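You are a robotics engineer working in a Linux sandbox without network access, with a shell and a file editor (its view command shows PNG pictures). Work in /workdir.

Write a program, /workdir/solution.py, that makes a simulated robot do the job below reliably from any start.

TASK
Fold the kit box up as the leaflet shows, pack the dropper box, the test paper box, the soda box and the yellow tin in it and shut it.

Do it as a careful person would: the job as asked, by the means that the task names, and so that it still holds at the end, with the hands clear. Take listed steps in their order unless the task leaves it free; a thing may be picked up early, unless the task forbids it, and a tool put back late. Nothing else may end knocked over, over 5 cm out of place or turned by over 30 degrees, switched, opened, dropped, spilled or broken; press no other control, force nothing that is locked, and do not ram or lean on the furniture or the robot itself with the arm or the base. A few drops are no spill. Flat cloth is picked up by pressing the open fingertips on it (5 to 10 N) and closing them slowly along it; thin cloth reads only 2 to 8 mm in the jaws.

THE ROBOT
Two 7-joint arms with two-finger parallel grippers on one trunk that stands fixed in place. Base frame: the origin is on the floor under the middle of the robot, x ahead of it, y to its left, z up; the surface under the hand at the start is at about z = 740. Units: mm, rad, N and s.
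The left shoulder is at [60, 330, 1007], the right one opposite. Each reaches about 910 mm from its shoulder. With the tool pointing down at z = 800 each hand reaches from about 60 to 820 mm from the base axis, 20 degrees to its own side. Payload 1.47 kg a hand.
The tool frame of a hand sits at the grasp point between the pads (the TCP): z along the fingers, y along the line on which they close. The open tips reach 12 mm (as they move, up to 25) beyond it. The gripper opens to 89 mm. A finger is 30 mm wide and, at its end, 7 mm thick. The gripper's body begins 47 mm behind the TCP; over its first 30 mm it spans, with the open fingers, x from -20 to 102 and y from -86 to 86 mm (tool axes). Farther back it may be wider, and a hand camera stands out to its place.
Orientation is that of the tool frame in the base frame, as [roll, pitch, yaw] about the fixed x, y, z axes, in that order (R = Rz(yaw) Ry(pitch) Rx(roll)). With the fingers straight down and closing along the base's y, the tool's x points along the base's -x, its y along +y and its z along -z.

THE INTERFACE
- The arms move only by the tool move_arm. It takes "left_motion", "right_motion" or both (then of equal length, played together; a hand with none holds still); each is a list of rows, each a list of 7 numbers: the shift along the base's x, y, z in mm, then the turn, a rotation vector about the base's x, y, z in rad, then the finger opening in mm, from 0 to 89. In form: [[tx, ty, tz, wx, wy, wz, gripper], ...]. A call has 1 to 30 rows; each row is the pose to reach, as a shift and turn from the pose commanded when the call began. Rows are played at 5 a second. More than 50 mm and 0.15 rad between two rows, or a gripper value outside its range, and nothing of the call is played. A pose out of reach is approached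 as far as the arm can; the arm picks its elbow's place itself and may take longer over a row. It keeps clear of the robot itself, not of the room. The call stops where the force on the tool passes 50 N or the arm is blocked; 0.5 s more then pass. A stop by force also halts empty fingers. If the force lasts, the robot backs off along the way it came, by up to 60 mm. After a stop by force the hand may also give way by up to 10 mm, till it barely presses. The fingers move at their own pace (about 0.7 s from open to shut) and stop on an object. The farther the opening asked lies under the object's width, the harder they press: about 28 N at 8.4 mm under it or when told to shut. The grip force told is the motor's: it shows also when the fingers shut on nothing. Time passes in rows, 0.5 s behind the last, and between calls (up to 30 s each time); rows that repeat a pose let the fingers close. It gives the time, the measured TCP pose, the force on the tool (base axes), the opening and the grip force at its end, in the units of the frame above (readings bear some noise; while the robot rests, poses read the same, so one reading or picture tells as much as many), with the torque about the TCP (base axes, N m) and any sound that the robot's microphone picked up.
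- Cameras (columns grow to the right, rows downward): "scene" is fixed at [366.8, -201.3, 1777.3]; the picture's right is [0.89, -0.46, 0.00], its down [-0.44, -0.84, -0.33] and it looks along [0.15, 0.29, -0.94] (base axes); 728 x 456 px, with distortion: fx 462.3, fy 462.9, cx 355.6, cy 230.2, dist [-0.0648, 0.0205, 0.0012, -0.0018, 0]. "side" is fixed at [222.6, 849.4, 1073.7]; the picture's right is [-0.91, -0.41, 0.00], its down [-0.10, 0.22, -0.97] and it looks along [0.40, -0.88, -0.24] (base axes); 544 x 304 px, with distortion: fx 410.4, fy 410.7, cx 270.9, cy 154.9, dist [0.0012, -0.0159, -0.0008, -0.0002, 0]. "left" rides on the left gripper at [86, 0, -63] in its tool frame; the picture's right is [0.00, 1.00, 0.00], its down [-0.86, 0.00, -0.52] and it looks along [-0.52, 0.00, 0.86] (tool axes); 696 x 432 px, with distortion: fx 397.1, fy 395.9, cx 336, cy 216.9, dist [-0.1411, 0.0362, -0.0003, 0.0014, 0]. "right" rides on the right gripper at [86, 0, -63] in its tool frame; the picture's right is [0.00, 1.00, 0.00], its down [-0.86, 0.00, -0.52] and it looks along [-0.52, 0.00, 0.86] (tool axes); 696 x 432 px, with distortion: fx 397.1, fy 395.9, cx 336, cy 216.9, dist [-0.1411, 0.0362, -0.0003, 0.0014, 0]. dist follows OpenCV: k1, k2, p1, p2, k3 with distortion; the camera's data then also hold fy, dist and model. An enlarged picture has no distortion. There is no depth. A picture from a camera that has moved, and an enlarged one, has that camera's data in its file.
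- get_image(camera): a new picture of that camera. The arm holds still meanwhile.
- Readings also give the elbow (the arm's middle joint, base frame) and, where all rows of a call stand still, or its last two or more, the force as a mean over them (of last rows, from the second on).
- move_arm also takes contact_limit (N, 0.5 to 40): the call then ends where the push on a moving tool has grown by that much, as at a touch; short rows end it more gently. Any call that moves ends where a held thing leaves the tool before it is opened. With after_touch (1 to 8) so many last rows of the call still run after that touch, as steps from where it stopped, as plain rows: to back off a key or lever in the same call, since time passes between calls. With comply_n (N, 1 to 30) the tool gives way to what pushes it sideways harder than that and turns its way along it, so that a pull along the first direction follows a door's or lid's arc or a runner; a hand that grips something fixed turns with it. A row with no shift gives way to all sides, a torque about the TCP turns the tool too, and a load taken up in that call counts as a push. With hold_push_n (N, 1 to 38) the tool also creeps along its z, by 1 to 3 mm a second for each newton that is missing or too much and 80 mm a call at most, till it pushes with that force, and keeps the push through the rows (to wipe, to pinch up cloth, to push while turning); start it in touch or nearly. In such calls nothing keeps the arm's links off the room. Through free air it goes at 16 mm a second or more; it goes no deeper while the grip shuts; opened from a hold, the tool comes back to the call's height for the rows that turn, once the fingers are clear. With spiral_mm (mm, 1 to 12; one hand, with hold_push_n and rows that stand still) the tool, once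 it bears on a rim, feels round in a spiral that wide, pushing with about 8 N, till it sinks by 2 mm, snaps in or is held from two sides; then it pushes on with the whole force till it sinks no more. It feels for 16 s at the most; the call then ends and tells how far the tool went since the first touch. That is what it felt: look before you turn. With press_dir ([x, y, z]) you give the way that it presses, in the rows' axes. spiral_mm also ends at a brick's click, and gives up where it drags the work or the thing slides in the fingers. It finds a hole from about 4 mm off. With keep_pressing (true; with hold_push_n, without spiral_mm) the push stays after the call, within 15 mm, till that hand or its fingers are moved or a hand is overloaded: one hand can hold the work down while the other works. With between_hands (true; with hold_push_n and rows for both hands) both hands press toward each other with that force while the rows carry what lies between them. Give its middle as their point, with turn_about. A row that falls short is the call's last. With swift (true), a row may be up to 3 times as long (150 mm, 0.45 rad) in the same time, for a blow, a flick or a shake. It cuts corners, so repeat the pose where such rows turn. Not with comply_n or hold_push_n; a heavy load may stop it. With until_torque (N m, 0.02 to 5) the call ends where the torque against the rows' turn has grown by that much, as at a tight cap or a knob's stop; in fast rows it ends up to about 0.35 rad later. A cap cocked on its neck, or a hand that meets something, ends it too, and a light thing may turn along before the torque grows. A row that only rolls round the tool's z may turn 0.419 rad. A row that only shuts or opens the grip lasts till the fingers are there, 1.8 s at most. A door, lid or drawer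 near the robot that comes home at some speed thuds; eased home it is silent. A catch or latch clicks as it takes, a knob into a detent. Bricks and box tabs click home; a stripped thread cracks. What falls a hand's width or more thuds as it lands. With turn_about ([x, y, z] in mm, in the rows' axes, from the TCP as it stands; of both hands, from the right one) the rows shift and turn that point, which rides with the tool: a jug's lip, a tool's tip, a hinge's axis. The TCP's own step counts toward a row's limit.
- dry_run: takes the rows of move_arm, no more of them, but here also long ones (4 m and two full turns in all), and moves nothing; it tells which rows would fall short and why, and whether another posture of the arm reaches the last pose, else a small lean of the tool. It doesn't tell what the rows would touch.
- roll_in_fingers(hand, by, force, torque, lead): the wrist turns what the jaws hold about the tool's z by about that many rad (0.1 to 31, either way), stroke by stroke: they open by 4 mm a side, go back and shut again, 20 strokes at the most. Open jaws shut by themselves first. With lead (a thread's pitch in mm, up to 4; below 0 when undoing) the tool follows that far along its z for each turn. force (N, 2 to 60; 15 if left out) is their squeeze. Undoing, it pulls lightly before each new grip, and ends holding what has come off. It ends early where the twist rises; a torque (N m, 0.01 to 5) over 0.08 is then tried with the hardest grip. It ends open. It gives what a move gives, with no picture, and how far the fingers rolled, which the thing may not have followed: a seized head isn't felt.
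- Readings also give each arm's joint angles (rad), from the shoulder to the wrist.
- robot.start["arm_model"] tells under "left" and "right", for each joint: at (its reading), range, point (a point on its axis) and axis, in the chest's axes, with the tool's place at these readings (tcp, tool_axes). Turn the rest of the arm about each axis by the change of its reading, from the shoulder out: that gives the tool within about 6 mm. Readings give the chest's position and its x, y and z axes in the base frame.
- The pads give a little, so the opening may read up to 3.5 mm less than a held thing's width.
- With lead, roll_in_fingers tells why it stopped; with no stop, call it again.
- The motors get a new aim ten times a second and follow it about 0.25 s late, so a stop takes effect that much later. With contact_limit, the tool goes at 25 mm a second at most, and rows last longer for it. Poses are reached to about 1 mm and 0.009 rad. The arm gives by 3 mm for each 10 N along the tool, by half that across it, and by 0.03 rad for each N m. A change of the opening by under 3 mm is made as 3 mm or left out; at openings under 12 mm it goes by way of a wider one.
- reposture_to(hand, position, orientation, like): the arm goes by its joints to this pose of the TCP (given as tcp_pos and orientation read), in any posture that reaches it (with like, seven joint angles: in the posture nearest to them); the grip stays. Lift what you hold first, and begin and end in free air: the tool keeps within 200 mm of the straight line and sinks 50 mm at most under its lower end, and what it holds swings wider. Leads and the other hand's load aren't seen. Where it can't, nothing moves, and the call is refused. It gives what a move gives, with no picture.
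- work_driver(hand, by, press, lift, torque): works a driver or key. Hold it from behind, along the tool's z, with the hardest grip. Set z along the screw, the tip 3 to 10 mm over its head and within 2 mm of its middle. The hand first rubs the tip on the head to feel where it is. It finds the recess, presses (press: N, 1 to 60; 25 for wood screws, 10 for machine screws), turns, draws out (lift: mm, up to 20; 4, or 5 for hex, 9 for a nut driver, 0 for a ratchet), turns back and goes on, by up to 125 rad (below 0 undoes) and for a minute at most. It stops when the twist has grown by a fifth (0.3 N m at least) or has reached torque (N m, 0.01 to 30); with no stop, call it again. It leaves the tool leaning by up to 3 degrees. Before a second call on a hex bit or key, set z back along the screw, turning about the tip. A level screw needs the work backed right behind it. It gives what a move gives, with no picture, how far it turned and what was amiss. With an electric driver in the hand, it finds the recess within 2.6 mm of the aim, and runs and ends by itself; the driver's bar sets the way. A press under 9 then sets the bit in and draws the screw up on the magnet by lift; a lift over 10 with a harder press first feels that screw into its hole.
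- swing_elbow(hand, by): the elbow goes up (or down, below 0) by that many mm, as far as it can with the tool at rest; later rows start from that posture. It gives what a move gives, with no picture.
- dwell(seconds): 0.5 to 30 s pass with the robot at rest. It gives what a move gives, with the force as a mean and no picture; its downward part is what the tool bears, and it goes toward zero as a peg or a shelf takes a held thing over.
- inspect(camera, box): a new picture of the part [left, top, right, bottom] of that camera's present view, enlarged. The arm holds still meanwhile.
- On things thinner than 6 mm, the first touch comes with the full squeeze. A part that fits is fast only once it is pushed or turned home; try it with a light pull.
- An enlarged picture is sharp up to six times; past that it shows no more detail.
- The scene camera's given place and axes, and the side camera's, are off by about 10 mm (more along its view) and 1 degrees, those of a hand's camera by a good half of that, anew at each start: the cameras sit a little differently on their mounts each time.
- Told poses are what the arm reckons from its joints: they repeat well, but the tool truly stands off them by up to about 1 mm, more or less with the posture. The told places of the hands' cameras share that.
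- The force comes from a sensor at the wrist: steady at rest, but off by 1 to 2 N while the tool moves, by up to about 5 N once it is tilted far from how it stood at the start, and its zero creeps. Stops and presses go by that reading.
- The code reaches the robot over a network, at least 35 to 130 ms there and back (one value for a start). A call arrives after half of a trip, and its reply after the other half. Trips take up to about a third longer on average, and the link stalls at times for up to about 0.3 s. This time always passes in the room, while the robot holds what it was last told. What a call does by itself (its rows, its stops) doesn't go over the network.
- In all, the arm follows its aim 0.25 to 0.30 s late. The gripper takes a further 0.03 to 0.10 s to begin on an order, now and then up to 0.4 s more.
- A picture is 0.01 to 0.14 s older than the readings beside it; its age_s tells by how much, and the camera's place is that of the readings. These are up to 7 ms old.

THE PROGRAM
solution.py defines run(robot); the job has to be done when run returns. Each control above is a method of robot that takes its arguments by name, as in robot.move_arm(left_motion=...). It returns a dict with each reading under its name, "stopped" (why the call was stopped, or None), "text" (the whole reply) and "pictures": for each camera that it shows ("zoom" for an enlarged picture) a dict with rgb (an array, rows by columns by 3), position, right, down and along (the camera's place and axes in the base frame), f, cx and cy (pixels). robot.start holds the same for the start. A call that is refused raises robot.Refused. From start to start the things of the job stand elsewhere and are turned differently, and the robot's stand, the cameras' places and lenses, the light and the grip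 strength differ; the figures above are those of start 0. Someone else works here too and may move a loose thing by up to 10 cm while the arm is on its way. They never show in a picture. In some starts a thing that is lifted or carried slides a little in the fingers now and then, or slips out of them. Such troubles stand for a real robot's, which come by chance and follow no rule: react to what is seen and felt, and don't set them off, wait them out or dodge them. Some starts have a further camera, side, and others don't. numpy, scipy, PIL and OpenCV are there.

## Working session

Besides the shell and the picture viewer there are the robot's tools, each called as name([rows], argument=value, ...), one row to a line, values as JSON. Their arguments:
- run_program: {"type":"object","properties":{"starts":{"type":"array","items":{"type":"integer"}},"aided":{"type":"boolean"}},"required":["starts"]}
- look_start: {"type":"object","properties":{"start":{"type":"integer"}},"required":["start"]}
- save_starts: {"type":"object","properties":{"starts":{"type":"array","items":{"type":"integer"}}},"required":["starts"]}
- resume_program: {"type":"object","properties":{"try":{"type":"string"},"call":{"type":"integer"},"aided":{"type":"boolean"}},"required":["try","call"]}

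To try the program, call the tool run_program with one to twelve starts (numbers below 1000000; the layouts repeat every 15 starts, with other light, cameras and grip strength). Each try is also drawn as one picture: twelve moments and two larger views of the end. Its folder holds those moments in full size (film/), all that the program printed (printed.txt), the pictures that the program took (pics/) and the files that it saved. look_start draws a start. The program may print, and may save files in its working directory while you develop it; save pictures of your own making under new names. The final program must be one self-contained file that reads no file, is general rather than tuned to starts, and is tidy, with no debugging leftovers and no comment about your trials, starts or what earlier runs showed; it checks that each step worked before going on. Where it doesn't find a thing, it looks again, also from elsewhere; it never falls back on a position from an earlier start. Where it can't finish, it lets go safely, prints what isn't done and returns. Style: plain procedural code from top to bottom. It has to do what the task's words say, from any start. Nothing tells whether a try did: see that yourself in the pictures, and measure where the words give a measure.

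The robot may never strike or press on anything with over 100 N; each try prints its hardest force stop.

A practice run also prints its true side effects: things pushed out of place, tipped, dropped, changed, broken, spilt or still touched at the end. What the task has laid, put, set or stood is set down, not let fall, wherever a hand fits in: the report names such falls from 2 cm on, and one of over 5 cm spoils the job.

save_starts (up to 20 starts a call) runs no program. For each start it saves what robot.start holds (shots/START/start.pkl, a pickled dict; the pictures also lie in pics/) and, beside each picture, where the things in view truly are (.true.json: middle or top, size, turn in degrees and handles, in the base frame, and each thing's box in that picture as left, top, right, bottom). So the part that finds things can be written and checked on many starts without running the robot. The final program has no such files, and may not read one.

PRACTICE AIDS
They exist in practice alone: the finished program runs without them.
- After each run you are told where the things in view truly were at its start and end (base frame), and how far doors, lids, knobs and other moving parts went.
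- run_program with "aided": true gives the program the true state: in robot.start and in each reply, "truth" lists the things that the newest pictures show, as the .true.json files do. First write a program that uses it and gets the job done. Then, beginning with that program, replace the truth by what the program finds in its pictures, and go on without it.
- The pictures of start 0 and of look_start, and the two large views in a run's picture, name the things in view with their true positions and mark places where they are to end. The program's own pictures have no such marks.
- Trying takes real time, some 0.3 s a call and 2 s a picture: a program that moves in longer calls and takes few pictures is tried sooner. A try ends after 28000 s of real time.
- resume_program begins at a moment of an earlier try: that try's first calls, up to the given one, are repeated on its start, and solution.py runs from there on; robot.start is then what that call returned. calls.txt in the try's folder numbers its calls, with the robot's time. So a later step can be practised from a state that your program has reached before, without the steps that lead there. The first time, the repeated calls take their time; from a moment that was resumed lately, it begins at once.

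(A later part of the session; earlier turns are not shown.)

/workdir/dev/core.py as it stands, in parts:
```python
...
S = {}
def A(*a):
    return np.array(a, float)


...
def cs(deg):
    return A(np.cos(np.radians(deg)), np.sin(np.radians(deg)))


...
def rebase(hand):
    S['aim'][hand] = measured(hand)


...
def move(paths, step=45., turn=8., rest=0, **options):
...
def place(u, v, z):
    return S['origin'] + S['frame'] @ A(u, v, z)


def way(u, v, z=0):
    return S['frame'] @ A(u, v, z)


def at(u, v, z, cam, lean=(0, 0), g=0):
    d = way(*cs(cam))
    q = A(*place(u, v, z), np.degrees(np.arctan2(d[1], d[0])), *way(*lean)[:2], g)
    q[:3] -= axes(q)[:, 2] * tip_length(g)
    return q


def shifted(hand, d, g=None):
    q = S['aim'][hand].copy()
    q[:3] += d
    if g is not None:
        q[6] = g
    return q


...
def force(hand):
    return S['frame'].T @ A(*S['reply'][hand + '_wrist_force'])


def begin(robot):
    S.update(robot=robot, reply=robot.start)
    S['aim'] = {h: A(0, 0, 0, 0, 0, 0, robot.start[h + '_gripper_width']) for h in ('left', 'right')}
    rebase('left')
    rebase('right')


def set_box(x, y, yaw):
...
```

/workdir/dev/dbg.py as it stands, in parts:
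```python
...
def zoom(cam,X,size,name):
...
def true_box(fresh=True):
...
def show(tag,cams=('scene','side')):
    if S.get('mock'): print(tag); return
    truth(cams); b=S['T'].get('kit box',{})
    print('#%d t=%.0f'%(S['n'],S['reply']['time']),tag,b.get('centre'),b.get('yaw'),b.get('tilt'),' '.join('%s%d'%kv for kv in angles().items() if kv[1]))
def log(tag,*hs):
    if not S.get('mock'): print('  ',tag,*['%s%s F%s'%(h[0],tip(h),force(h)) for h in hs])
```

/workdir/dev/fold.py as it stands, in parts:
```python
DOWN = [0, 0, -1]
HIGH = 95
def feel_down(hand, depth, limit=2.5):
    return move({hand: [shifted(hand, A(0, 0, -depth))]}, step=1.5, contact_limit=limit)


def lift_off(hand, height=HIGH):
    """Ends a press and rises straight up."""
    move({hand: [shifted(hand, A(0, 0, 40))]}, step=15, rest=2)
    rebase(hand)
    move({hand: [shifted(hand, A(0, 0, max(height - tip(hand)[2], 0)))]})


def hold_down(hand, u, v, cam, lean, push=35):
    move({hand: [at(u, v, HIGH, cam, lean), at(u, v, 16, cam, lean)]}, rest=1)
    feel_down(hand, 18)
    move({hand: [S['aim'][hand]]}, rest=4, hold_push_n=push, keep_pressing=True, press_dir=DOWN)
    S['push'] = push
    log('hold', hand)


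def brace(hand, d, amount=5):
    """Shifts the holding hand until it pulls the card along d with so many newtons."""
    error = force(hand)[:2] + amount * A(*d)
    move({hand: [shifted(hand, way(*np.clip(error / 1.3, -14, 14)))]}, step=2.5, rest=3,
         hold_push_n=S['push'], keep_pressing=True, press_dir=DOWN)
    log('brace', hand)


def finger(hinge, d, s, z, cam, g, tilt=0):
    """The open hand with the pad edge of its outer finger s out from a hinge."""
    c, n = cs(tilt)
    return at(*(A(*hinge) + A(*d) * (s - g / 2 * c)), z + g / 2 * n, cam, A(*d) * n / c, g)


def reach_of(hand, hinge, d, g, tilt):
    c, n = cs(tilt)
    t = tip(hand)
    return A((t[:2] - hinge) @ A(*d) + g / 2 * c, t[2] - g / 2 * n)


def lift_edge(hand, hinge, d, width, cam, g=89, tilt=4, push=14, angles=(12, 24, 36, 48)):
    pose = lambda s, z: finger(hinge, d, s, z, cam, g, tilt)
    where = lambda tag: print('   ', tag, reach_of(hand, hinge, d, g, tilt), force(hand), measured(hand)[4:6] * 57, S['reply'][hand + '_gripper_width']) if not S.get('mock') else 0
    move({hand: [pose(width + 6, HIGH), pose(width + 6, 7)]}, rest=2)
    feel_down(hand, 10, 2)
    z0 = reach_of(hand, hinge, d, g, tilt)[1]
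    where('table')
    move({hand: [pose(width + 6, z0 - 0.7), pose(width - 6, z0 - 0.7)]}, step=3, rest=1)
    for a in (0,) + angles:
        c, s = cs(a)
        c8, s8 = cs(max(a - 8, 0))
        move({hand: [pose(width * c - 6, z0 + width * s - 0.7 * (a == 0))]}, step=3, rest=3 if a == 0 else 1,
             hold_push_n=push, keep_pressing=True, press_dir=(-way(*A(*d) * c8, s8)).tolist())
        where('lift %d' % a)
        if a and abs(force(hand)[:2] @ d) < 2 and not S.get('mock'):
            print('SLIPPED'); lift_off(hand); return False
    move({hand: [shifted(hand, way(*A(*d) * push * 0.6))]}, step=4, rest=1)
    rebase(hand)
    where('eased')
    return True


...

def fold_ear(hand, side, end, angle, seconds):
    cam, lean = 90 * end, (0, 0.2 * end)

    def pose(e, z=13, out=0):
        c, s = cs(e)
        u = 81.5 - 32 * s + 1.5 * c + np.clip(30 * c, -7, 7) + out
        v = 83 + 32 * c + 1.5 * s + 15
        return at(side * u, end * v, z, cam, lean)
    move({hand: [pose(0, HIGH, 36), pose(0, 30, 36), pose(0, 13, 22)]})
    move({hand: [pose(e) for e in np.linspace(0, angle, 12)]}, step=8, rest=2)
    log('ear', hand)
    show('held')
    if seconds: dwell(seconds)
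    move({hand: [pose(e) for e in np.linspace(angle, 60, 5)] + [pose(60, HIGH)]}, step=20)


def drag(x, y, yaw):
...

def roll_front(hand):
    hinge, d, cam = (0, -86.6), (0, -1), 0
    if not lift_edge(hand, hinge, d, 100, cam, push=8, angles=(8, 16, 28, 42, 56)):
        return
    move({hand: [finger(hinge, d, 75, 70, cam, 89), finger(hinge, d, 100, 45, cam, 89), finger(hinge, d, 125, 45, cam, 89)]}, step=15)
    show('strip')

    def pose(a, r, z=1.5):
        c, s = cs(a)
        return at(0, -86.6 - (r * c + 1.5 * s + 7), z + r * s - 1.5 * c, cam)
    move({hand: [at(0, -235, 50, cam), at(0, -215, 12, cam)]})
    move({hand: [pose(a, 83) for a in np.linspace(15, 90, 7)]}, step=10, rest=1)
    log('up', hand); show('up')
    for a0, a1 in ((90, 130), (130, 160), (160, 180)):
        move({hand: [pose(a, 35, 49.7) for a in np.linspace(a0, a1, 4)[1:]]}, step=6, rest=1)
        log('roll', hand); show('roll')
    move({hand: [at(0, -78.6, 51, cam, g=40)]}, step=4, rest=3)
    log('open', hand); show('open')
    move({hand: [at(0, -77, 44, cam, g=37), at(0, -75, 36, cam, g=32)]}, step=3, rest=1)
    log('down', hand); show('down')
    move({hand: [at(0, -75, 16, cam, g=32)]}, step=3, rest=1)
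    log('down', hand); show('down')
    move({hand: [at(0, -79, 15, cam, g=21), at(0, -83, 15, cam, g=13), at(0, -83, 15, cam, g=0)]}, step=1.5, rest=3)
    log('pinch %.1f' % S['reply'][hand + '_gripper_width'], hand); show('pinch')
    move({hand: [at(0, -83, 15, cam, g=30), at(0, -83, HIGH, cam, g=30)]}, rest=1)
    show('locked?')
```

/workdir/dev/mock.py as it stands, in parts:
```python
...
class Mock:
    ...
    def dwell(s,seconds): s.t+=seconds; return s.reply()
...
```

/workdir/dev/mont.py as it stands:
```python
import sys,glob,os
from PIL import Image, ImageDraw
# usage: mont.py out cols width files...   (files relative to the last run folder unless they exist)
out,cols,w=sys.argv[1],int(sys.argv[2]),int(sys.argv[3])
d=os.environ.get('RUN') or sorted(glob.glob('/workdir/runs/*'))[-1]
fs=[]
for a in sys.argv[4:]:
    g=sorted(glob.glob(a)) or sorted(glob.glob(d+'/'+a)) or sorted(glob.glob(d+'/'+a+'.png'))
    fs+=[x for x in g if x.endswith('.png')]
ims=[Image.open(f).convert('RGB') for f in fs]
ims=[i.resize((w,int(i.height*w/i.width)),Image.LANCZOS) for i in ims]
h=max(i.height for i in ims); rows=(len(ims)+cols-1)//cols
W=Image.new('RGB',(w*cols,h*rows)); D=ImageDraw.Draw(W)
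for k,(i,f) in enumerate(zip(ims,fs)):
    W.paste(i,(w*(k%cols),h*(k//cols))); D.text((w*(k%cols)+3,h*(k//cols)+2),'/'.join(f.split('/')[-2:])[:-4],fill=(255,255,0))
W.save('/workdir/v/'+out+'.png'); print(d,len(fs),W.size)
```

run_program(starts=[5], aided=true)

```text
start 5: the program ran to its end; ended at 183 s after 98 calls; force stops 0; side effects: none; picture: runs/017_start5/film.png
truly, at the start (base frame, mm): kit box middle [631.0, 114.0, 741.0], turned -177.0 degrees; dropper box middle [666.0, -342.0, 750.0], turned -174.0 degrees; kit box inside top [631.0, 112.0, 743.0], turned -177.0 degrees; test paper box middle [488.0, 331.0, 749.0], turned -132.0 degrees; soda box middle [462.0, -425.0, 750.0], turned -86.0 degrees; yellow tin middle [768.0, 315.0, 749.0], turned -132.0 degrees; kit box right front ear middle [520.0, 221.0, 741.0], turned to -0.0 degrees (shut 90.0, open 0.0); kit box right side middle [525.0, 109.0, 741.0], turned to 0.0 degrees (shut 90.0, open 0.0); kit box right lid wing middle [545.0, -110.0, 741.0], turned to 0.0 degrees (shut 90.0, open 0.0); kit box front wall middle [625.0, 224.0, 741.0], turned to -0.0 degrees (shut 90.0, open 0.0); kit box right back ear middle [530.0, -1.0, 741.0], turned to 0.0 degrees (shut 90.0, open 0.0); kit box wall top middle [624.0, 252.0, 741.0], turned to -0.0 degrees (shut 90.0, open 0.0); kit box inner wall middle [623.0, 279.0, 741.0], turned to 0.0 degrees (shut 90.0, open 0.0); kit box lid flap middle [646.0, -203.0, 741.0], turned to 0.0 degrees (shut 90.0, open 0.0); kit box lid middle [641.0, -102.0, 741.0], turned to 0.0 degrees (shut 90.0, open 0.0); kit box back wall middle [636.0, 3.0, 741.0], turned to -0.0 degrees (shut 90.0, open 0.0)
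truly, at the end (base frame, mm): kit box middle [595.0, 80.0, 741.0], turned -178.0 degrees; dropper box middle [666.0, -342.0, 750.0], turned -174.0 degrees; kit box inside top [595.0, 78.0, 743.0], turned -178.0 degrees; test paper box middle [488.0, 331.0, 749.0], turned -132.0 degrees; soda box middle [462.0, -425.0, 750.0], turned -86.0 degrees; yellow tin middle [768.0, 315.0, 749.0], turned -132.0 degrees; kit box lid flap middle [604.0, -238.0, 742.0], turned to 0.1 degrees (shut 90.0, open 0.0); kit box inner wall middle [591.0, 244.0, 746.0], turned to -1.3 degrees (shut 90.0, open 0.0); kit box lid middle [601.0, -137.0, 742.0], turned to -0.0 degrees (shut 90.0, open 0.0); kit box wall top middle [591.0, 218.0, 743.0], turned to 7.7 degrees (shut 90.0, open 0.0); kit box left lid wing middle [697.0, -137.0, 742.0], turned to 0.1 degrees (shut 90.0, open 0.0); kit box right lid wing middle [506.0, -142.0, 742.0], turned to 0.2 degrees (shut 90.0, open 0.0); kit box front wall middle [592.0, 190.0, 742.0], turned to 0.9 degrees (shut 90.0, open 0.0); peg pot middle [610.0, 491.0, 760.0], turned -90.0 degrees; kit box left front ear middle [696.0, 195.0, 749.0], turned to -0.8 degrees (shut 90.0, open 0.0); kit box right front ear middle [487.0, 189.0, 747.0], turned to -0.5 degrees (shut 90.0, open 0.0)
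truly, parts that move: kit box right front ear turns from 90 (shut) to 0 (open) degrees: -0 at the start, -0.9 to -0 on the way, -0.5 at the end; kit box right side turns from 90 (shut) to 0 (open) degrees: 0 at the start, 0 to 44.1 on the way, 13.7 at the end; kit box right lid wing turns from 90 (shut) to 0 (open) degrees: 0 at the start, 0 to 0.2 on the way, 0.2 at the end; kit box front wall turns from 90 (shut) to 0 (open) degrees: -0 at the start, -0 to 15.1 on the way, 0.9 at the end; kit box right back ear turns from 90 (shut) to 0 (open) degrees: 0 at the start, 0 to 0.3 on the way, 0.3 at the end; kit box wall top turns from 90 (shut) to 0 (open) degrees: -0 at the start, -0 to 14.6 on the way, 7.7 at the end; kit box inner wall turns from 90 (shut) to 0 (open) degrees: 0 at the start, -1.5 to 13.4 on the way, -1.3 at the end; kit box lid flap turns from 90 (shut) to 0 (open) degrees: 0 at the start, 0 to 0.2 on the way, 0.1 at the end
] F[ 1.8 -1.5  6.8]
#13 t=23 dragged [605.0, 81.0, 742.0] -180.0 0 
   hold r[ 4.  48.6  9.5] F[-11.    5.1  33.9]
   brace r[ 4.1 48.6  9.6] F[-1.8 -0.6 34.6]
    table [51.7  0.6] [ 0.1  0.2 -0.1] [4.1 0. ] 88.7
    lift 0 [42.4  2.5] [12.  -1.   0.1] [ 3.1 -0.1] 89.3
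    lift 12 [39.2 11.8] [11.8 -1.9 -1.4] [ 3.2 -0.2] 89.3
    lift 24 [33.3 22.7] [11.6 -2.6  1.1] [ 2.9 -0.2] 89.3
    lift 36 [26.2 31.7] [11.4 -2.6  4.1] [2.5 0.1] 89.3
    lift 48 [17.4 39.1] [10.1 -3.3  6.9] [2.2 0. ] 89.3
    eased [23.2 34.9] [ 7.2 -2.9  3.8] [ 2.8 -0.1] 88.7
#30 t=48 lifted [603.0, 83.0, 741.0] -177.0 0 sL48 LID-1
   over l[ 19.1 -50.2  31.1] F[0.1 0.1 0.1]
#34 t=53 held [603.0, 83.0, 741.0] -177.0 0 sL25
#37 t=56 rest [603.0, 83.0, 741.0] -177.0 0 sL25 LID-1
   holder r[-2.6 50.   9.5] F[-5.6  0.3 35.2]
   brace r[-2.8 50.   9.6] F[ 6.2 -3.5 34.8]
    table [53.   0.6] [-0.2  0.1  0.1] [-4.6 -0.5] 59.6
    lift 0 [46.7  0.3] [-9.  -1.6  4.5] [-4.1 -0.1] 61.6
    lift 12 [45.8  6.9] [-8.1 -0.2 -1. ] [-4.4 -0.2] 60.8
    lift 24 [42.7 15.2] [-8.7 -0.3 -2.4] [-4.2 -0.3] 60.8
    lift 36 [37.6 24.2] [-9.8 -1.6  0.2] [-4.1 -0.3] 61.2
    lift 48 [30.  33.1] [-9.8 -2.3  2.7] [-4.1 -0.2] 61.6
    eased [29.4 34.3] [ 0.2 -0.1  0.1] [-5.1 -0. ] 59.6
#51 t=74 lifted [605.0, 82.0, 741.0] -178.0 0 sR18 sL25
   over l[-34.8 -49.7  30.5] F[-0.2 -0.   0.1]
#55 t=79 held [605.0, 82.0, 741.0] -178.0 0 sR18 sL25
   creep l[-34.8 -49.7  30.5] F[-0.2  0.1  0.1]
   creep l[-34.8 -49.7  30.5] F[-0.2  0.1  0.2]
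   creep l[-34.8 -49.7  30.5] F[-0.2 -0.   0.1]
   creep l[-34.8 -49.7  30.5] F[-0.1  0.1  0. ]
#62 t=124 rest [604.0, 81.0, 741.0] -178.0 0 sR18 sL25
   holder r[-0.3 51.9  9.5] F[ 3.3 -0.4 36.6]
   ear l[-57.3 -71.3  12.9] F[-0.2 -0.  -0.2]
#66 t=131 held [604.0, 81.0, 741.0] -178.0 0 sR14 sL25 fR-1
#69 t=134 ear [604.0, 81.0, 741.0] -178.0 0 sR14 sL25 fR-1
   ear l[ 57.1 -70.9  12.7] F[-0.1 -0.2  0.1]
#73 t=141 held [603.0, 81.0, 741.0] -178.0 0 sR14 sL19 fL-1 BW1 LID-1
#77 t=154 ear [603.0, 81.0, 741.0] -178.0 0 sR14 sL19 fL-1 BW1 LID-1
   brace r[-0.5 51.3  9.3] F[-0.8  2.7 34.7]
    table [106.    0.4] [-0.   0.2  0.1] [-0.2  3.9] 88.7
    lift 0 [100.6  -0. ] [ 0.  -8.2  1.8] [-0.2  3.4] 88.7
    lift 8 [99.3 13.9] [-0.3 -7.2  0.5] [-0.3  3.5] 88.7
    lift 16 [95.7 27.8] [-0.2 -6.4  1. ] [-0.2  3.5] 88.7
    lift 28 [85.8 47.1] [-0.9 -6.9  2.1] [-0.3  3.5] 89.3
    lift 42 [54.6 59.2] [-0.4  0.1  0. ] [-0.2  3.9] 88.7
SLIPPED
   #90 SHORT left 16.6
   #92 SHORT right 27.7
```

```bash
cd /workdir; head -4 runs/017_start5/printed.txt
```

```text
   press l[  1.2 -40.3   5.7] F[-2.  -1.   7.4] r[  0.3 220.1   5.8] F[-3.2  0.2  7.5]
   dragged l[  3.2 -42.1   5.7] F[ 1.4 -2.5  5.8] r[  2.8 218.8   5.9] F[ 1.8 -1.5  6.8]
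#13 t=23 dragged [605.0, 81.0, 742.0] -180.0 0 
   hold r[ 4.  48.6  9.5] F[-11.    5.1  33.9]
```

```bash
cd /workdir; python3 - <<'E'
s=open('dev/fold.py').read()
a=s.index('def lift_edge'); b=s.index('def fold_ear')
s=s[:a]+'''GAP, TILT = 52, 6


def crease(hand, hinge, d, width, cam, angle, push=10):
    """Lifts a flat panel by its edge, gets behind it and folds it to the angle. Returns its hinge as felt."""
    hinge, d = A(*hinge), A(*d)
    pose = lambda s, z: finger(hinge, d, s, z, cam, GAP, TILT)
    where = lambda tag: print('   ', tag, reach_of(hand, hinge, d, GAP, TILT), force(hand)) if not S.get('mock') else 0
    move({hand: [pose(width + 6, HIGH), pose(width + 6, 7)]}, rest=2)
    feel_down(hand, 10, 2)
    z0 = reach_of(hand, hinge, d, GAP, TILT)[1]
    where('table')
    move({hand: [pose(width + 6, z0 - 0.7), pose(width - 6, z0 - 0.7)]}, step=3, rest=1)
    for a in (0, 15, 30, 48):
        c, s = cs(a)
        c8, s8 = cs(max(a - 8, 0))
        move({hand: [pose(width * c - 6, z0 + width * s - 0.7 * (a == 0))]}, step=3, rest=3 if a == 0 else 1,
             hold_push_n=push, keep_pressing=True, press_dir=(-way(*d * c8, s8)).tolist())
        where('lift %d' % a)
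        if a == 0:
            felt = reach_of(hand, hinge, d, GAP, TILT)[0] - width
    move({hand: [shifted(hand, way(*d * 40))]}, step=10, rest=1)
    rebase(hand)
    show('lifted')
    if not S.get('mock'): hinge = hinge + d * felt

    def behind(a):
        c, s = cs(a)
        if a < 90:
            return pose(width * c + 1.5 * s - np.interp(a, (40, 80), (4, 0)), max(width * s - 12, z0 + 2))
        r = np.interp(a, (90, 115), (width - 12, width - 15))
        return pose(r * c + 1.5 * s, 1.5 + r * s - 1.5 * c)
    move({hand: [pose(width + 8, 30), pose(width + 8, z0 + 2)]}, step=15, rest=1)
    move({hand: [behind(a) for a in np.linspace(18, angle, 14)]}, step=6, rest=1)
    where('over')
    rebase(hand)
    move({hand: [behind(angle)]}, step=3, rest=2)
    where('over')
    show('held')
    return hinge


def let_go(hand, hinge, d, width, cam):
    path = [(-4, width - 10), (10, width - 10), (28, width + 12), (28, HIGH)]
    move({hand: [finger(hinge, d, s, z, cam, GAP, TILT) for s, z in path]}, step=14, rest=1)
    rebase(hand)


'''+s[b:]
a=s.index('def roll_front')
s=s[:a]+'''def roll_front(hand):
    cam = 0
    hinge = crease(hand, (0, -138.3), (0, -1), 48.2, cam, 90, push=8)
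    v0 = hinge[1]
    move({hand: [at(0, v0 + 20, 30, cam, g=44), at(0, v0 + 10, 22, cam, g=24), at(0, v0, 20, cam, g=6), at(0, v0, 20, cam, g=0)]}, step=4, rest=2)
    log('pinched %.1f' % S['reply'][hand + '_gripper_width'], hand); show('pinched')
    rise = lambda a: at(0, v0 + 51.7 * (1 - cs(a)[0]), 20 + 50 * cs(a)[1], cam)
    move({hand: [rise(a) for a in np.linspace(0, 88, 9)]}, step=6, rest=2)
    log('raised', hand); show('raised')
    move({hand: [at(0, v0 + 50, 70, cam, g=70)]}, rest=2)
    move({hand: [at(0, v0 + 50, 125, cam, g=70)]}, rest=1)
    show('let go'); zoom('side', place(0, -80, 30), 160, 'c')
    v1 = v0 + 51.7

    def pose(a, r):
        c, s = cs(a)
        return at(0, v1 - (r * c + 1.5 * s + 7), 49.7 + r * s - 1.5 * c, cam)
    move({hand: [at(0, -170, 125, cam), at(0, -165, 62, cam)]})
    move({hand: [at(0, -125, 68, cam), pose(90, 30)]}, step=8, rest=1)
    log('up', hand); show('up')
    for a0, a1 in ((90, 130), (130, 160), (160, 180)):
        move({hand: [pose(a, 35) for a in np.linspace(a0, a1, 4)[1:]]}, step=6, rest=1)
        log('roll', hand); show('roll')
    move({hand: [at(0, v1 + 8, 51, cam, g=40)]}, step=4, rest=3)
    log('open', hand); show('open')
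    move({hand: [at(0, v1 + 9.6, 44, cam, g=37), at(0, v1 + 11.6, 36, cam, g=32)]}, step=3, rest=1)
    log('down', hand); show('down')
    move({hand: [at(0, v1 + 11.6, 16, cam, g=32)]}, step=3, rest=1)
    log('down', hand); show('down')
    move({hand: [at(0, v1 + 7.6, 15, cam, g=21), at(0, v1 + 3.6, 15, cam, g=13), at(0, v1 + 3.6, 15, cam, g=0)]}, step=1.5, rest=3)
    log('pinch %.1f' % S['reply'][hand + '_gripper_width'], hand); show('pinch')
    move({hand: [at(0, -83, 15, cam, g=30), at(0, -83, HIGH, cam, g=30)]}, rest=1)
    show('locked?')
'''
open('dev/fold.py','w').write(s)
E
cat > dev/x1.py <<'E'


def run(robot):
    begin(robot); true_box()
    F,L=S['F'],S['L']; m=S['mirror']
    move({F:[at(0,-150,200,-90)],L:[at(0,300,200,90)]})
    for g,lean,n,d in ((0,(0,0),6,(-20,0)),(60,(0,0),6,(0,40)),(60,(0,0),14,(-20,0))):
        move({F:[at(0,60,40,-90,lean,g),at(0,60,12,-90,lean,g)]},rest=1); feel_down(F,14)
        press=dict(hold_push_n=n,keep_pressing=True,press_dir=DOWN)
        move({F:[S['aim'][F]]},rest=3,**press); log('press',F); o=S['origin'].copy()
        move({F:[shifted(F,way(*d))]},step=5,rest=1,**press); log('moved',F)
        lift_off(F,40); true_box(); print('blank moved',S['frame'].T@(S['origin']-o),S['yaw'])
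    if S.get('mock'): set_box(S['xc'],-73*m,0 if m>0 else 180)
    move({F:[at(0,-200,150,-90)],L:[at(0,220,150,90)]})
    hold_down(L,0,35,90,(0,0.5))
    for side,sec in ((1,0),(-1,40)):
        brace(L,(side,0))
        true_box()
        h=crease(F,(81.5*side,-35),(side,0),46.5,-90,126)
        for k in range(sec//10): dwell(10); log('creep',F)
        let_go(F,h,(side,0),46.5,-90)
        show('rest'); log('holder',L)
    true_box(False)
    for side,sec in ((-1,0),(1,10)):
        fold_ear(F,side,-1,150,sec); show('ear')
    move({F:[at(0,-150,150,-90)]})
    brace(L,(0,-1),2); true_box()
    roll_front(F)
    lift_off(L)
    move({F:[at(0,-250,200,0)],L:[at(0,300,200,90)]})
    zoom('scene',place(0,0,20),300,'a'); zoom('side',place(0,0,20),220,'b')
E
cat dev/core.py dev/dbg.py dev/fold.py dev/x1.py > solution.py; python3 dev/mock.py 612 1 | tr '\n' ';';  python3 dev/mock.py 492 -1| tr '\n' ';'
```

```text
blank moved [0. 0. 0.] 0;blank moved [0. 0. 0.] 0;blank moved [0. 0. 0.] 0;    call 26 REACH 6 right row4;    call 33 REACH 13 right row4;lifted;held;rest;lifted;held;rest;held;ear;held;ear;lifted;held;pinched;raised;let go;up;roll;roll;roll;open;down;down;pinch;locked?;time 227.99999999999702 calls 86;blank moved [0. 0. 0.] 180;blank moved [0. 0. 0.] 180;blank moved [0. 0. 0.] 180;lifted;held;rest;lifted;held;rest;held;ear;held;ear;lifted;held;pinched;raised;let go;up;roll;roll;roll;open;down;down;pinch;locked?;time 227.99999999999702 calls 86;
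```

run_program(starts=[5], aided=true)

```text
start 5: the program ran to its end; ended at 243 s after 158 calls; force stops 2, the hardest at 54 N; side effects: none; picture: runs/018_start5/film.png
truly, at the start (base frame, mm): kit box middle [631.0, 114.0, 741.0], turned -177.0 degrees; dropper box middle [666.0, -342.0, 750.0], turned -174.0 degrees; kit box inside top [631.0, 112.0, 743.0], turned -177.0 degrees; test paper box middle [488.0, 331.0, 749.0], turned -132.0 degrees; soda box middle [462.0, -425.0, 750.0], turned -86.0 degrees; yellow tin middle [768.0, 315.0, 749.0], turned -132.0 degrees; kit box right front ear middle [520.0, 221.0, 741.0], turned to -0.0 degrees (shut 90.0, open 0.0); kit box right side middle [525.0, 109.0, 741.0], turned to 0.0 degrees (shut 90.0, open 0.0); kit box right lid wing middle [545.0, -110.0, 741.0], turned to 0.0 degrees (shut 90.0, open 0.0); kit box front wall middle [625.0, 224.0, 741.0], turned to -0.0 degrees (shut 90.0, open 0.0); kit box right back ear middle [530.0, -1.0, 741.0], turned to 0.0 degrees (shut 90.0, open 0.0); kit box wall top middle [624.0, 252.0, 741.0], turned to -0.0 degrees (shut 90.0, open 0.0); kit box inner wall middle [623.0, 279.0, 741.0], turned to 0.0 degrees (shut 90.0, open 0.0); kit box lid flap middle [646.0, -203.0, 741.0], turned to 0.0 degrees (shut 90.0, open 0.0); kit box lid middle [641.0, -102.0, 741.0], turned to 0.0 degrees (shut 90.0, open 0.0); kit box back wall middle [636.0, 3.0, 741.0], turned to -0.0 degrees (shut 90.0, open 0.0)
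truly, at the end (base frame, mm): kit box middle [612.0, 104.0, 741.0], turned -177.0 degrees; dropper box middle [666.0, -342.0, 750.0], turned -174.0 degrees; kit box inside top [612.0, 103.0, 743.0], turned -177.0 degrees; test paper box middle [488.0, 331.0, 749.0], turned -132.0 degrees; soda box middle [462.0, -425.0, 750.0], turned -86.0 degrees; yellow tin middle [768.0, 315.0, 749.0], turned -132.0 degrees; kit box inner wall middle [607.0, 216.0, 810.0], turned to 4.2 degrees (shut 90.0, open 0.0); kit box lid flap middle [627.0, -212.0, 742.0], turned to 0.0 degrees (shut 90.0, open 0.0); kit box wall top middle [606.0, 219.0, 784.0], turned to 39.6 degrees (shut 90.0, open 0.0); kit box lid middle [622.0, -112.0, 741.0], turned to -0.0 degrees (shut 90.0, open 0.0); peg pot middle [610.0, 491.0, 760.0], turned -90.0 degrees; kit box front wall middle [607.0, 205.0, 761.0], turned to 53.3 degrees (shut 90.0, open 0.0); kit box right lid wing middle [527.0, -119.0, 742.0], turned to 0.0 degrees (shut 90.0, open 0.0); kit box right front ear middle [546.0, 192.0, 773.0], turned to 75.1 degrees (shut 90.0, open 0.0); kit box left lid wing middle [718.0, -110.0, 742.0], turned to 0.0 degrees (shut 90.0, open 0.0); kit box left front ear middle [674.0, 192.0, 776.0], turned to 87.8 degrees (shut 90.0, open 0.0)
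truly, parts that move: kit box right front ear turns from 90 (shut) to 0 (open) degrees: -0 at the start, -0 to 141.7 on the way, 75.1 at the end; kit box right side turns from 90 (shut) to 0 (open) degrees: 0 at the start, 0 to 122.7 on the way, 72.6 at the end; kit box right lid wing turns from 90 (shut) to 0 (open) degrees: 0 at the start, 0 to 0 on the way, 0 at the end; kit box front wall turns from 90 (shut) to 0 (open) degrees: -0 at the start, -0 to 94.1 on the way, 53.3 at the end; kit box right back ear turns from 90 (shut) to 0 (open) degrees: 0 at the start, 0 to 0.2 on the way, 0.2 at the end; kit box wall top turns from 90 (shut) to 0 (open) degrees: -0 at the start, -0 to 72 on the way, 39.6 at the end; kit box inner wall turns from 90 (shut) to 0 (open) degrees: 0 at the start, -5.1 to 20.1 on the way, 4.2 at the end; kit box lid flap turns from 90 (shut) to 0 (open) degrees: 0 at the start, 0 to 0 on the way, 0 at the end
  ear l[ 57.2 -71.   12.8] F[-0.8 -0.6  0. ]
#89 t=161 held [610.0, 106.0, 741.0] -177.0 0 sR68 sL49 fR75 fL135
#93 t=175 ear [609.0, 106.0, 741.0] -177.0 0 sR68 sL49 fR75 fL79
   brace r[-0.1 36.   9.6] F[-0.7  2.7 35.1]
    table [53.6  0.8] [-0.1  0.2  0. ]
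    lift 0 [48.2  0.6] [-0.8 -7.9  1.9]
    lift 15 [46.9 12.6] [-1.4 -8.6  0.6]
    lift 30 [43.6 24.8] [-0.3 -8.8  1.5]
    lift 48 [35.3 38.4] [-1.5 -8.7  3.3]
#107 t=194 lifted [609.0, 106.0, 741.0] -177.0 0 sR68 sL49 fR75 fL79 WT5
    over [ 3.5 38.4] [-0.4 -2.9  1.5]
    over [ 2.7 38.6] [ 1.8 -4.1  1.4]
#112 t=201 held [609.0, 106.0, 741.0] -177.0 0 sR68 sL49 fR75 fL79 FW7 WT57 IW20
   pinched 2.9 l[  -1.  -136.6   19.3] F[-1.2 -0.4  0.7]
#115 t=205 pinched [609.0, 106.0, 741.0] -177.0 0 sR68 sL49 fR75 fL79 FW2 WT70 IW17
   raised l[ -1.1 -88.5  66. ] F[-2.3 -3.3 -6.8]
#118 t=210 raised [609.0, 106.0, 742.0] -177.0 0 sR68 sL49 fR88 fL88 FW87 WT9 IW-5
#122 t=212 let go [609.0, 106.0, 741.0] -177.0 0 sR68 sL49 fR75 fL79 FW42 WT33 IW4
   up l[ -0.5 -92.9  78.8] F[-0.6 -0.9  0.7]
#128 t=217 up [609.0, 106.0, 741.0] -177.0 0 sR68 sL50 fR82 fL87 FW73 WT42 IW6
   roll l[ -0.5 -70.4  77.1] F[ 0.2 -1.   2.5]
#131 t=220 roll [609.0, 106.0, 741.0] -177.0 0 sR68 sL52 fR95 fL101 FW81 WT49 IW8
   roll l[ -0.3 -57.6  65.8] F[-0.7  0.3  6.8]
#134 t=222 roll [609.0, 106.0, 741.0] -177.0 0 sR73 sL58 fR111 fL121 FW87 WT60 IW12
   roll l[  0.3 -50.7  58.7] F[-2.8  4.  13. ]
#137 t=224 roll [609.0, 106.0, 741.0] -177.0 0 sR78 sL65 fR123 fL138 FW93 WT63 IW13
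   open l[  0.5 -72.   56.4] F[-1.4  2.6 10.8]
#140 t=226 open [609.0, 106.0, 741.0] -177.0 0 sR80 sL68 fR126 fL143 FW94 WT65 IW14
   #141 SHORT left 20.4
   down l[  0.7 -61.8  52.4] F[-8.5  6.4 26.6]
#143 t=228 down [609.0, 106.0, 741.0] -177.0 0 sR82 sL70 fR127 fL147 FW94 WT66 IW14
   #144 stopped: stopped in row 6 (left hand): the force on the tool passed its limit at 54 N (the readings are from after the stop); the commanded pose is now the mea
   down l[  1.6 -60.9  53.3] F[-2.3 -1.1  6.2]
#146 t=230 down [610.0, 106.0, 741.0] -177.0 0 sR82 sL70 fR125 fL145 FW93 WT70 IW10
   #147 stopped: stopped in row 22 (left hand): the force on the tool passed its limit at 53 N (the readings are from after the stop); the commanded pose is now the me
   pinch 23.2 l[  3.4 -62.   54.3] F[-2.3 -0.4  6.6]
#149 t=236 pinch [611.0, 106.0, 741.0] -177.0 0 sR83 sL72 fR125 fL147 FW93 WT72 IW10
#152 t=237 locked? [612.0, 107.0, 741.0] -177.0 0 sR73 sL63 fR78 fL88 FW60 WT42 IW4
```

```bash
cd /workdir; head -52 runs/018_start5/printed.txt; python3 dev/mont.py m 2 700 c a b pics/135_side pics/138_side; ls runs/018_start5/pics | tail -30 | tr '\n' ' '
```

```text
   press l[ 0.8 60.8  2.9] F[-2.4 -1.2  7.6]
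   moved l[-16.9  60.2   2.9] F[ 2.1 -0.6  6.4]
blank moved [-12.9   0.3   0. ] -177.268283410338
   press l[ 1.7 60.6  3.1] F[-0.7 -0.2  7.8]
   #16 stopped: stopped in row 3 (left hand): the held thing left the tool; the commanded pose is now the measured one
   moved l[ 2.1 63.6  3.2] F[0.3 0.3 0.1]
blank moved [1.5 6.6 0. ] -177.18634970164536
   press l[ 1.6 60.6  2.8] F[-3.4 -2.6 14.4]
   moved l[-13.   60.7   2.2] F[ 4.1 -0.6 12.9]
   #25 stopped: stopped in row 4 (left hand): the held thing left the tool; the commanded pose is now the measured one
blank moved [-11.2   0.6   0. ] -176.9986999906282
   hold r[ 3.6 34.1  9.5] F[-11.8   5.6  33.1]
   brace r[ 3.8 34.   9.6] F[-2.1 -1.5 34.8]
    table [52.7  0.8] [0.5 0.1 0.9]
    lift 0 [45.1  2.7] [ 9.5  0.4 -0.2]
    lift 15 [42.9 13.1] [ 9.3  0.8 -2. ]
    lift 30 [36.7 25.9] [9.4 0.8 0.2]
    lift 48 [26.1 37.5] [8.8 0.1 3.5]
#45 t=63 lifted [610.0, 107.0, 741.0] -176.0 0 sL22
    over [-14.6  31.4] [4.  0.3 3. ]
    over [-17.4  29.9] [2.5 0.5 5.1]
#50 t=72 held [610.0, 107.0, 741.0] -176.0 0 sL121
#53 t=74 rest [610.0, 107.0, 741.0] -176.0 0 sL63
   holder r[-0.2 35.5  9.5] F[-3.4 -1.  34.8]
   brace r[-0.6 35.6  9.5] F[ 7.3 -2.6 34.7]
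    table [52.2  0.7] [-0.1  0.1  0.1]
    lift 0 [46.2  0.1] [-9.5 -0.8  5.6]
    lift 15 [45.3  8.3] [-10.3   0.1  -1.3]
    lift 30 [41.1 19.2] [-11.7  -0.8  -0.2]
    lift 48 [30.6 34.4] [-10.5  -2.    4.2]
#66 t=92 lifted [611.0, 106.0, 741.0] -177.0 0 sR18 sL63
    over [-17.   30.4] [-2.7  0.3  5. ]
    over [-17.2  28.6] [-2.2  1.4  4.6]
#71 t=100 held [610.0, 106.0, 741.0] -177.0 0 sR122 sL63
   creep l[-38.2 -34.2  31.2] F[-2.2  1.3  4.7]
   creep l[-38.3 -34.2  31.1] F[-2.4  1.1  4.5]
   creep l[-38.3 -34.3  31. ] F[-2.2  1.1  4.3]
   creep l[-38.4 -34.4  30.9] F[-2.5  0.9  4.4]
#78 t=145 rest [610.0, 106.0, 741.0] -177.0 0 sR73 sL63
   holder r[-0.5 36.1  9.6] F[ 4.2 -0.6 36. ]
   ear l[-57.1 -71.   12.5] F[ 0.4 -0.5 -0.1]
#82 t=151 held [610.0, 106.0, 741.0] -177.0 0 sR68 sL63 fR142
#85 t=154 ear [610.0, 106.0, 741.0] -177.0 0 sR68 sL63 fR75
   ear l[ 57.2 -71.   12.8] F[-0.8 -0.6  0. ]
#89 t=161 held [610.0, 106.0, 741.0] -177.0 0 sR68 sL49 fR75 fL135
#93 t=175 ear [609.0, 106.0, 741.0] -177.0 0 sR68 sL49 fR75 fL79
   brace r[-0.1 36.   9.6] F[-0.7  2.7 35.1]
    table [53.6  0.8] [-0.1  0.2  0. ]
    lift 0 [48.2  0.6] [-0.8 -7.9  1.9]
    lift 15 [46.9 12.6] [-1.4 -8.6  0.6]
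    lift 30 [43.6 24.8] [-0.3 -8.8  1.5]
    lift 48 [35.3 38.4] [-1.5 -8.7  3.3]
/workdir/runs/018_start5 5 (1400, 1305)
156_scene.json 156_scene.png 157_side.json 157_side.png 159_scene.json 159_scene.png 160_side.json 160_side.png 162_scene.json 162_scene.png 163_side.json 163_side.png 165_scene.json 165_scene.png 166_side.json 166_side.png 168_scene.json 168_scene.png 169_side.json 169_side.png 171_scene.json 171_scene.png 172_side.json 172_side.png 176_scene.json 176_scene.png 177_zoom.json 177_zoom.png 178_zoom.json 178_zoom.png 
```

View /workdir/v/m.png

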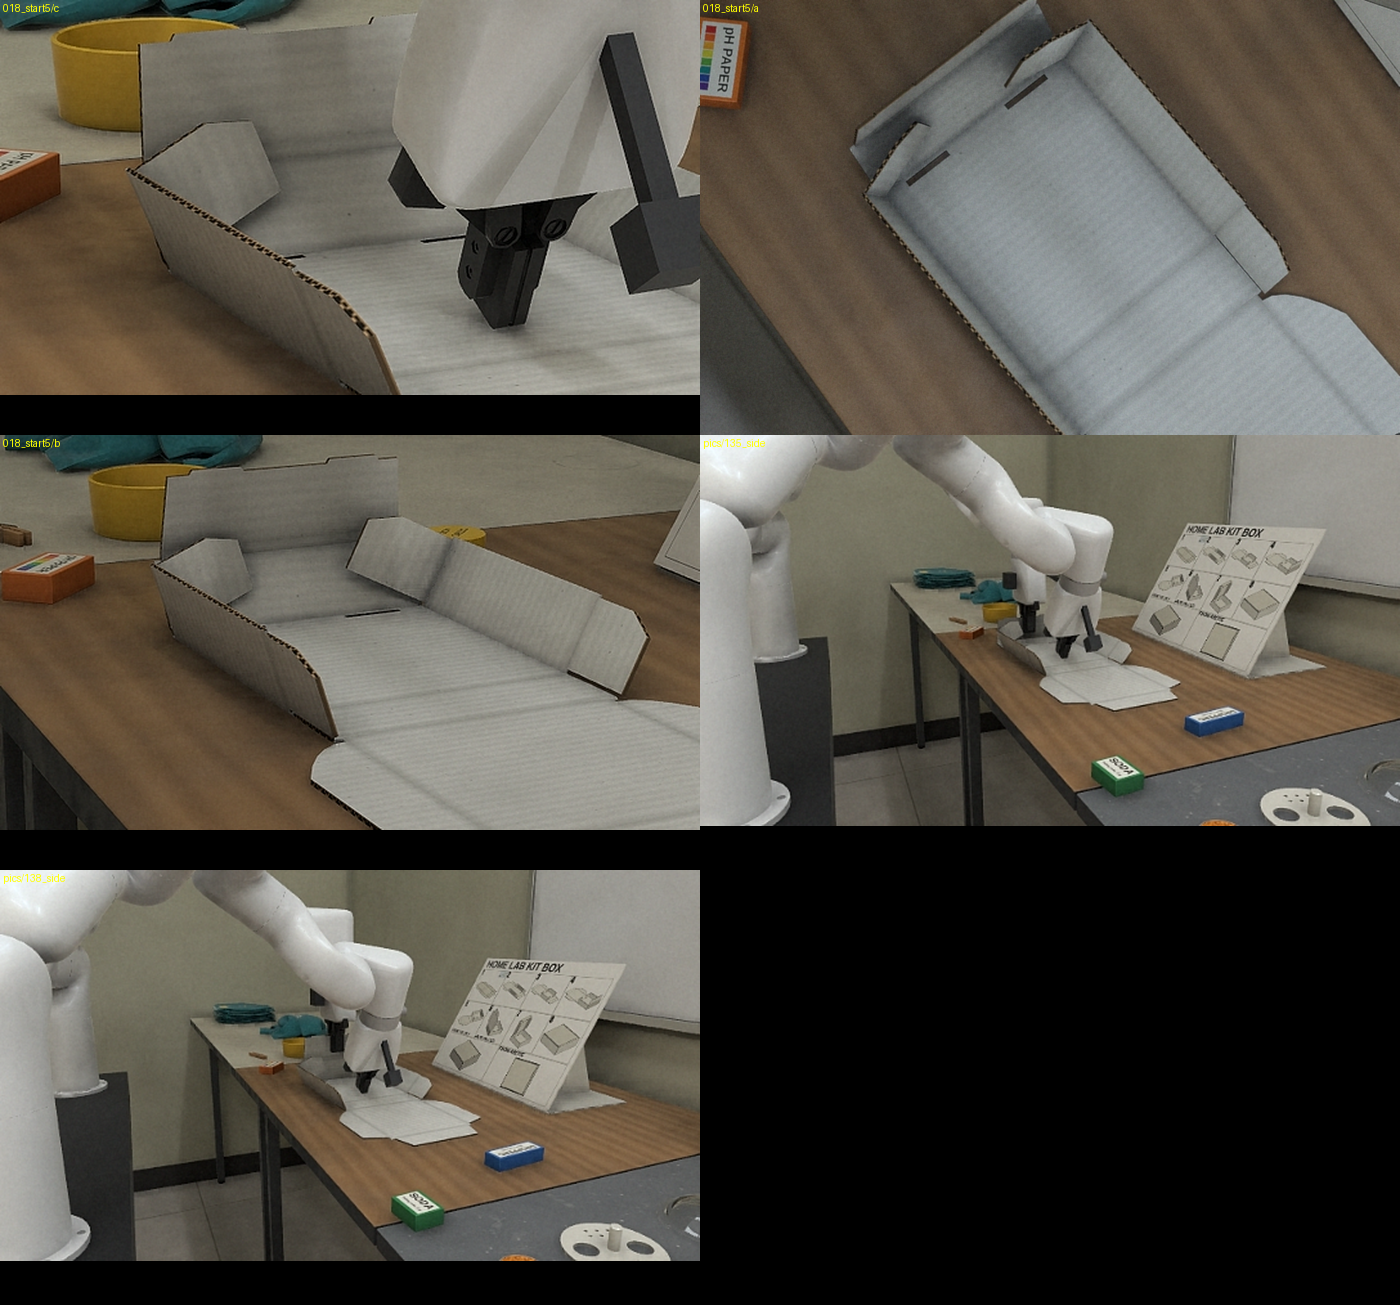

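```bash
cd /workdir
python3 - <<'E'
s=open('dev/fold.py').read()
s=s.replace("r = np.interp(a, (90, 115), (width - 12, width - 15))","r = width - 10")
s=s.replace('''def let_go(''','''def iron(hand, push, seconds):
    move({hand: [S['aim'][hand]]}, rest=9, hold_push_n=push, keep_pressing=True, press_dir=DOWN)
    log('iron', hand); show('iron')
    dwell(seconds)
    log('iron', hand); show('iron')
    move({hand: [shifted(hand, A(0, 0, 8 + 0.35 * push))]}, step=6, rest=2)
    rebase(hand)
    log('eased', hand)


def let_go(''')
s=s.replace("def pose(e, z=13, out=0):","def pose(e, z=10, out=0):").replace("pose(0, 13, 22)","pose(0, 10, 22)")
open('dev/fold.py','w').write(s)
E
cat > dev/x1.py <<'E'


def run(robot):
    begin(robot); true_box()
    F,L=S['F'],S['L']; m=S['mirror']
    move({F:[at(0,-150,200,-90)],L:[at(0,300,200,90)]})
    drag(S.get('xc',585),-63*m,0 if m>0 else 180)
    move({F:[at(0,-200,150,-90)],L:[at(0,220,150,90)]})
    show('dragged'); true_box(False)
    hold_down(L,0,35,90,(0,0.5))
    for side,n,sec in ((1,22,8),(-1,30,4)):
        brace(L,(side,0))
        true_box()
        h=crease(F,(81.5*side,-35),(side,0),46.5,-90,138)
        iron(F,n,sec)
        let_go(F,h,(side,0),46.5,-90)
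        show('rest'); log('holder',L)
    true_box(False)
    for side,sec in ((-1,4),(1,8)):
        fold_ear(F,side,-1,155,sec); show('ear')
    move({F:[at(0,-150,150,-90)]})
    brace(L,(0,-1),2); true_box()
    zoom('side',place(0,0,20),220,'d')
    roll_front(F)
    lift_off(L)
    move({F:[at(0,-250,200,0)],L:[at(0,300,200,90)]})
    zoom('scene',place(0,0,20),300,'a'); zoom('side',place(0,0,20),220,'b')
E
sed -i "s/        log('roll', hand); show('roll')/        log('roll', hand); show('roll')\n        if force(hand)[2] > 12: move({hand: [shifted(hand, A(0, 0, 60))]}); return/" dev/fold.py
cat dev/core.py dev/dbg.py dev/fold.py dev/x1.py > solution.py; python3 dev/mock.py 595 1 | tr '\n' ';'
```

```text
dragged;lifted;    call 23 CLEAR 15 (l44 r44 row23);    call 24 CLEAR 15 (l44 r44 row0);held;    call 25 CLEAR 15 (l44 r44 row0);iron;iron;    call 26 CLEAR 17 (l44 r44 row0);rest;lifted;    call 38 CLEAR 18 (l44 r44 row23);    call 39 CLEAR 18 (l44 r44 row0);held;    call 40 CLEAR 18 (l44 r44 row0);iron;iron;    call 41 CLEAR 19 (l44 r44 row0);rest;held;ear;held;ear;lifted;held;pinched;raised;let go;up;roll;roll;roll;open;down;down;pinch;locked?;time 193.59999999999792 calls 78;
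```

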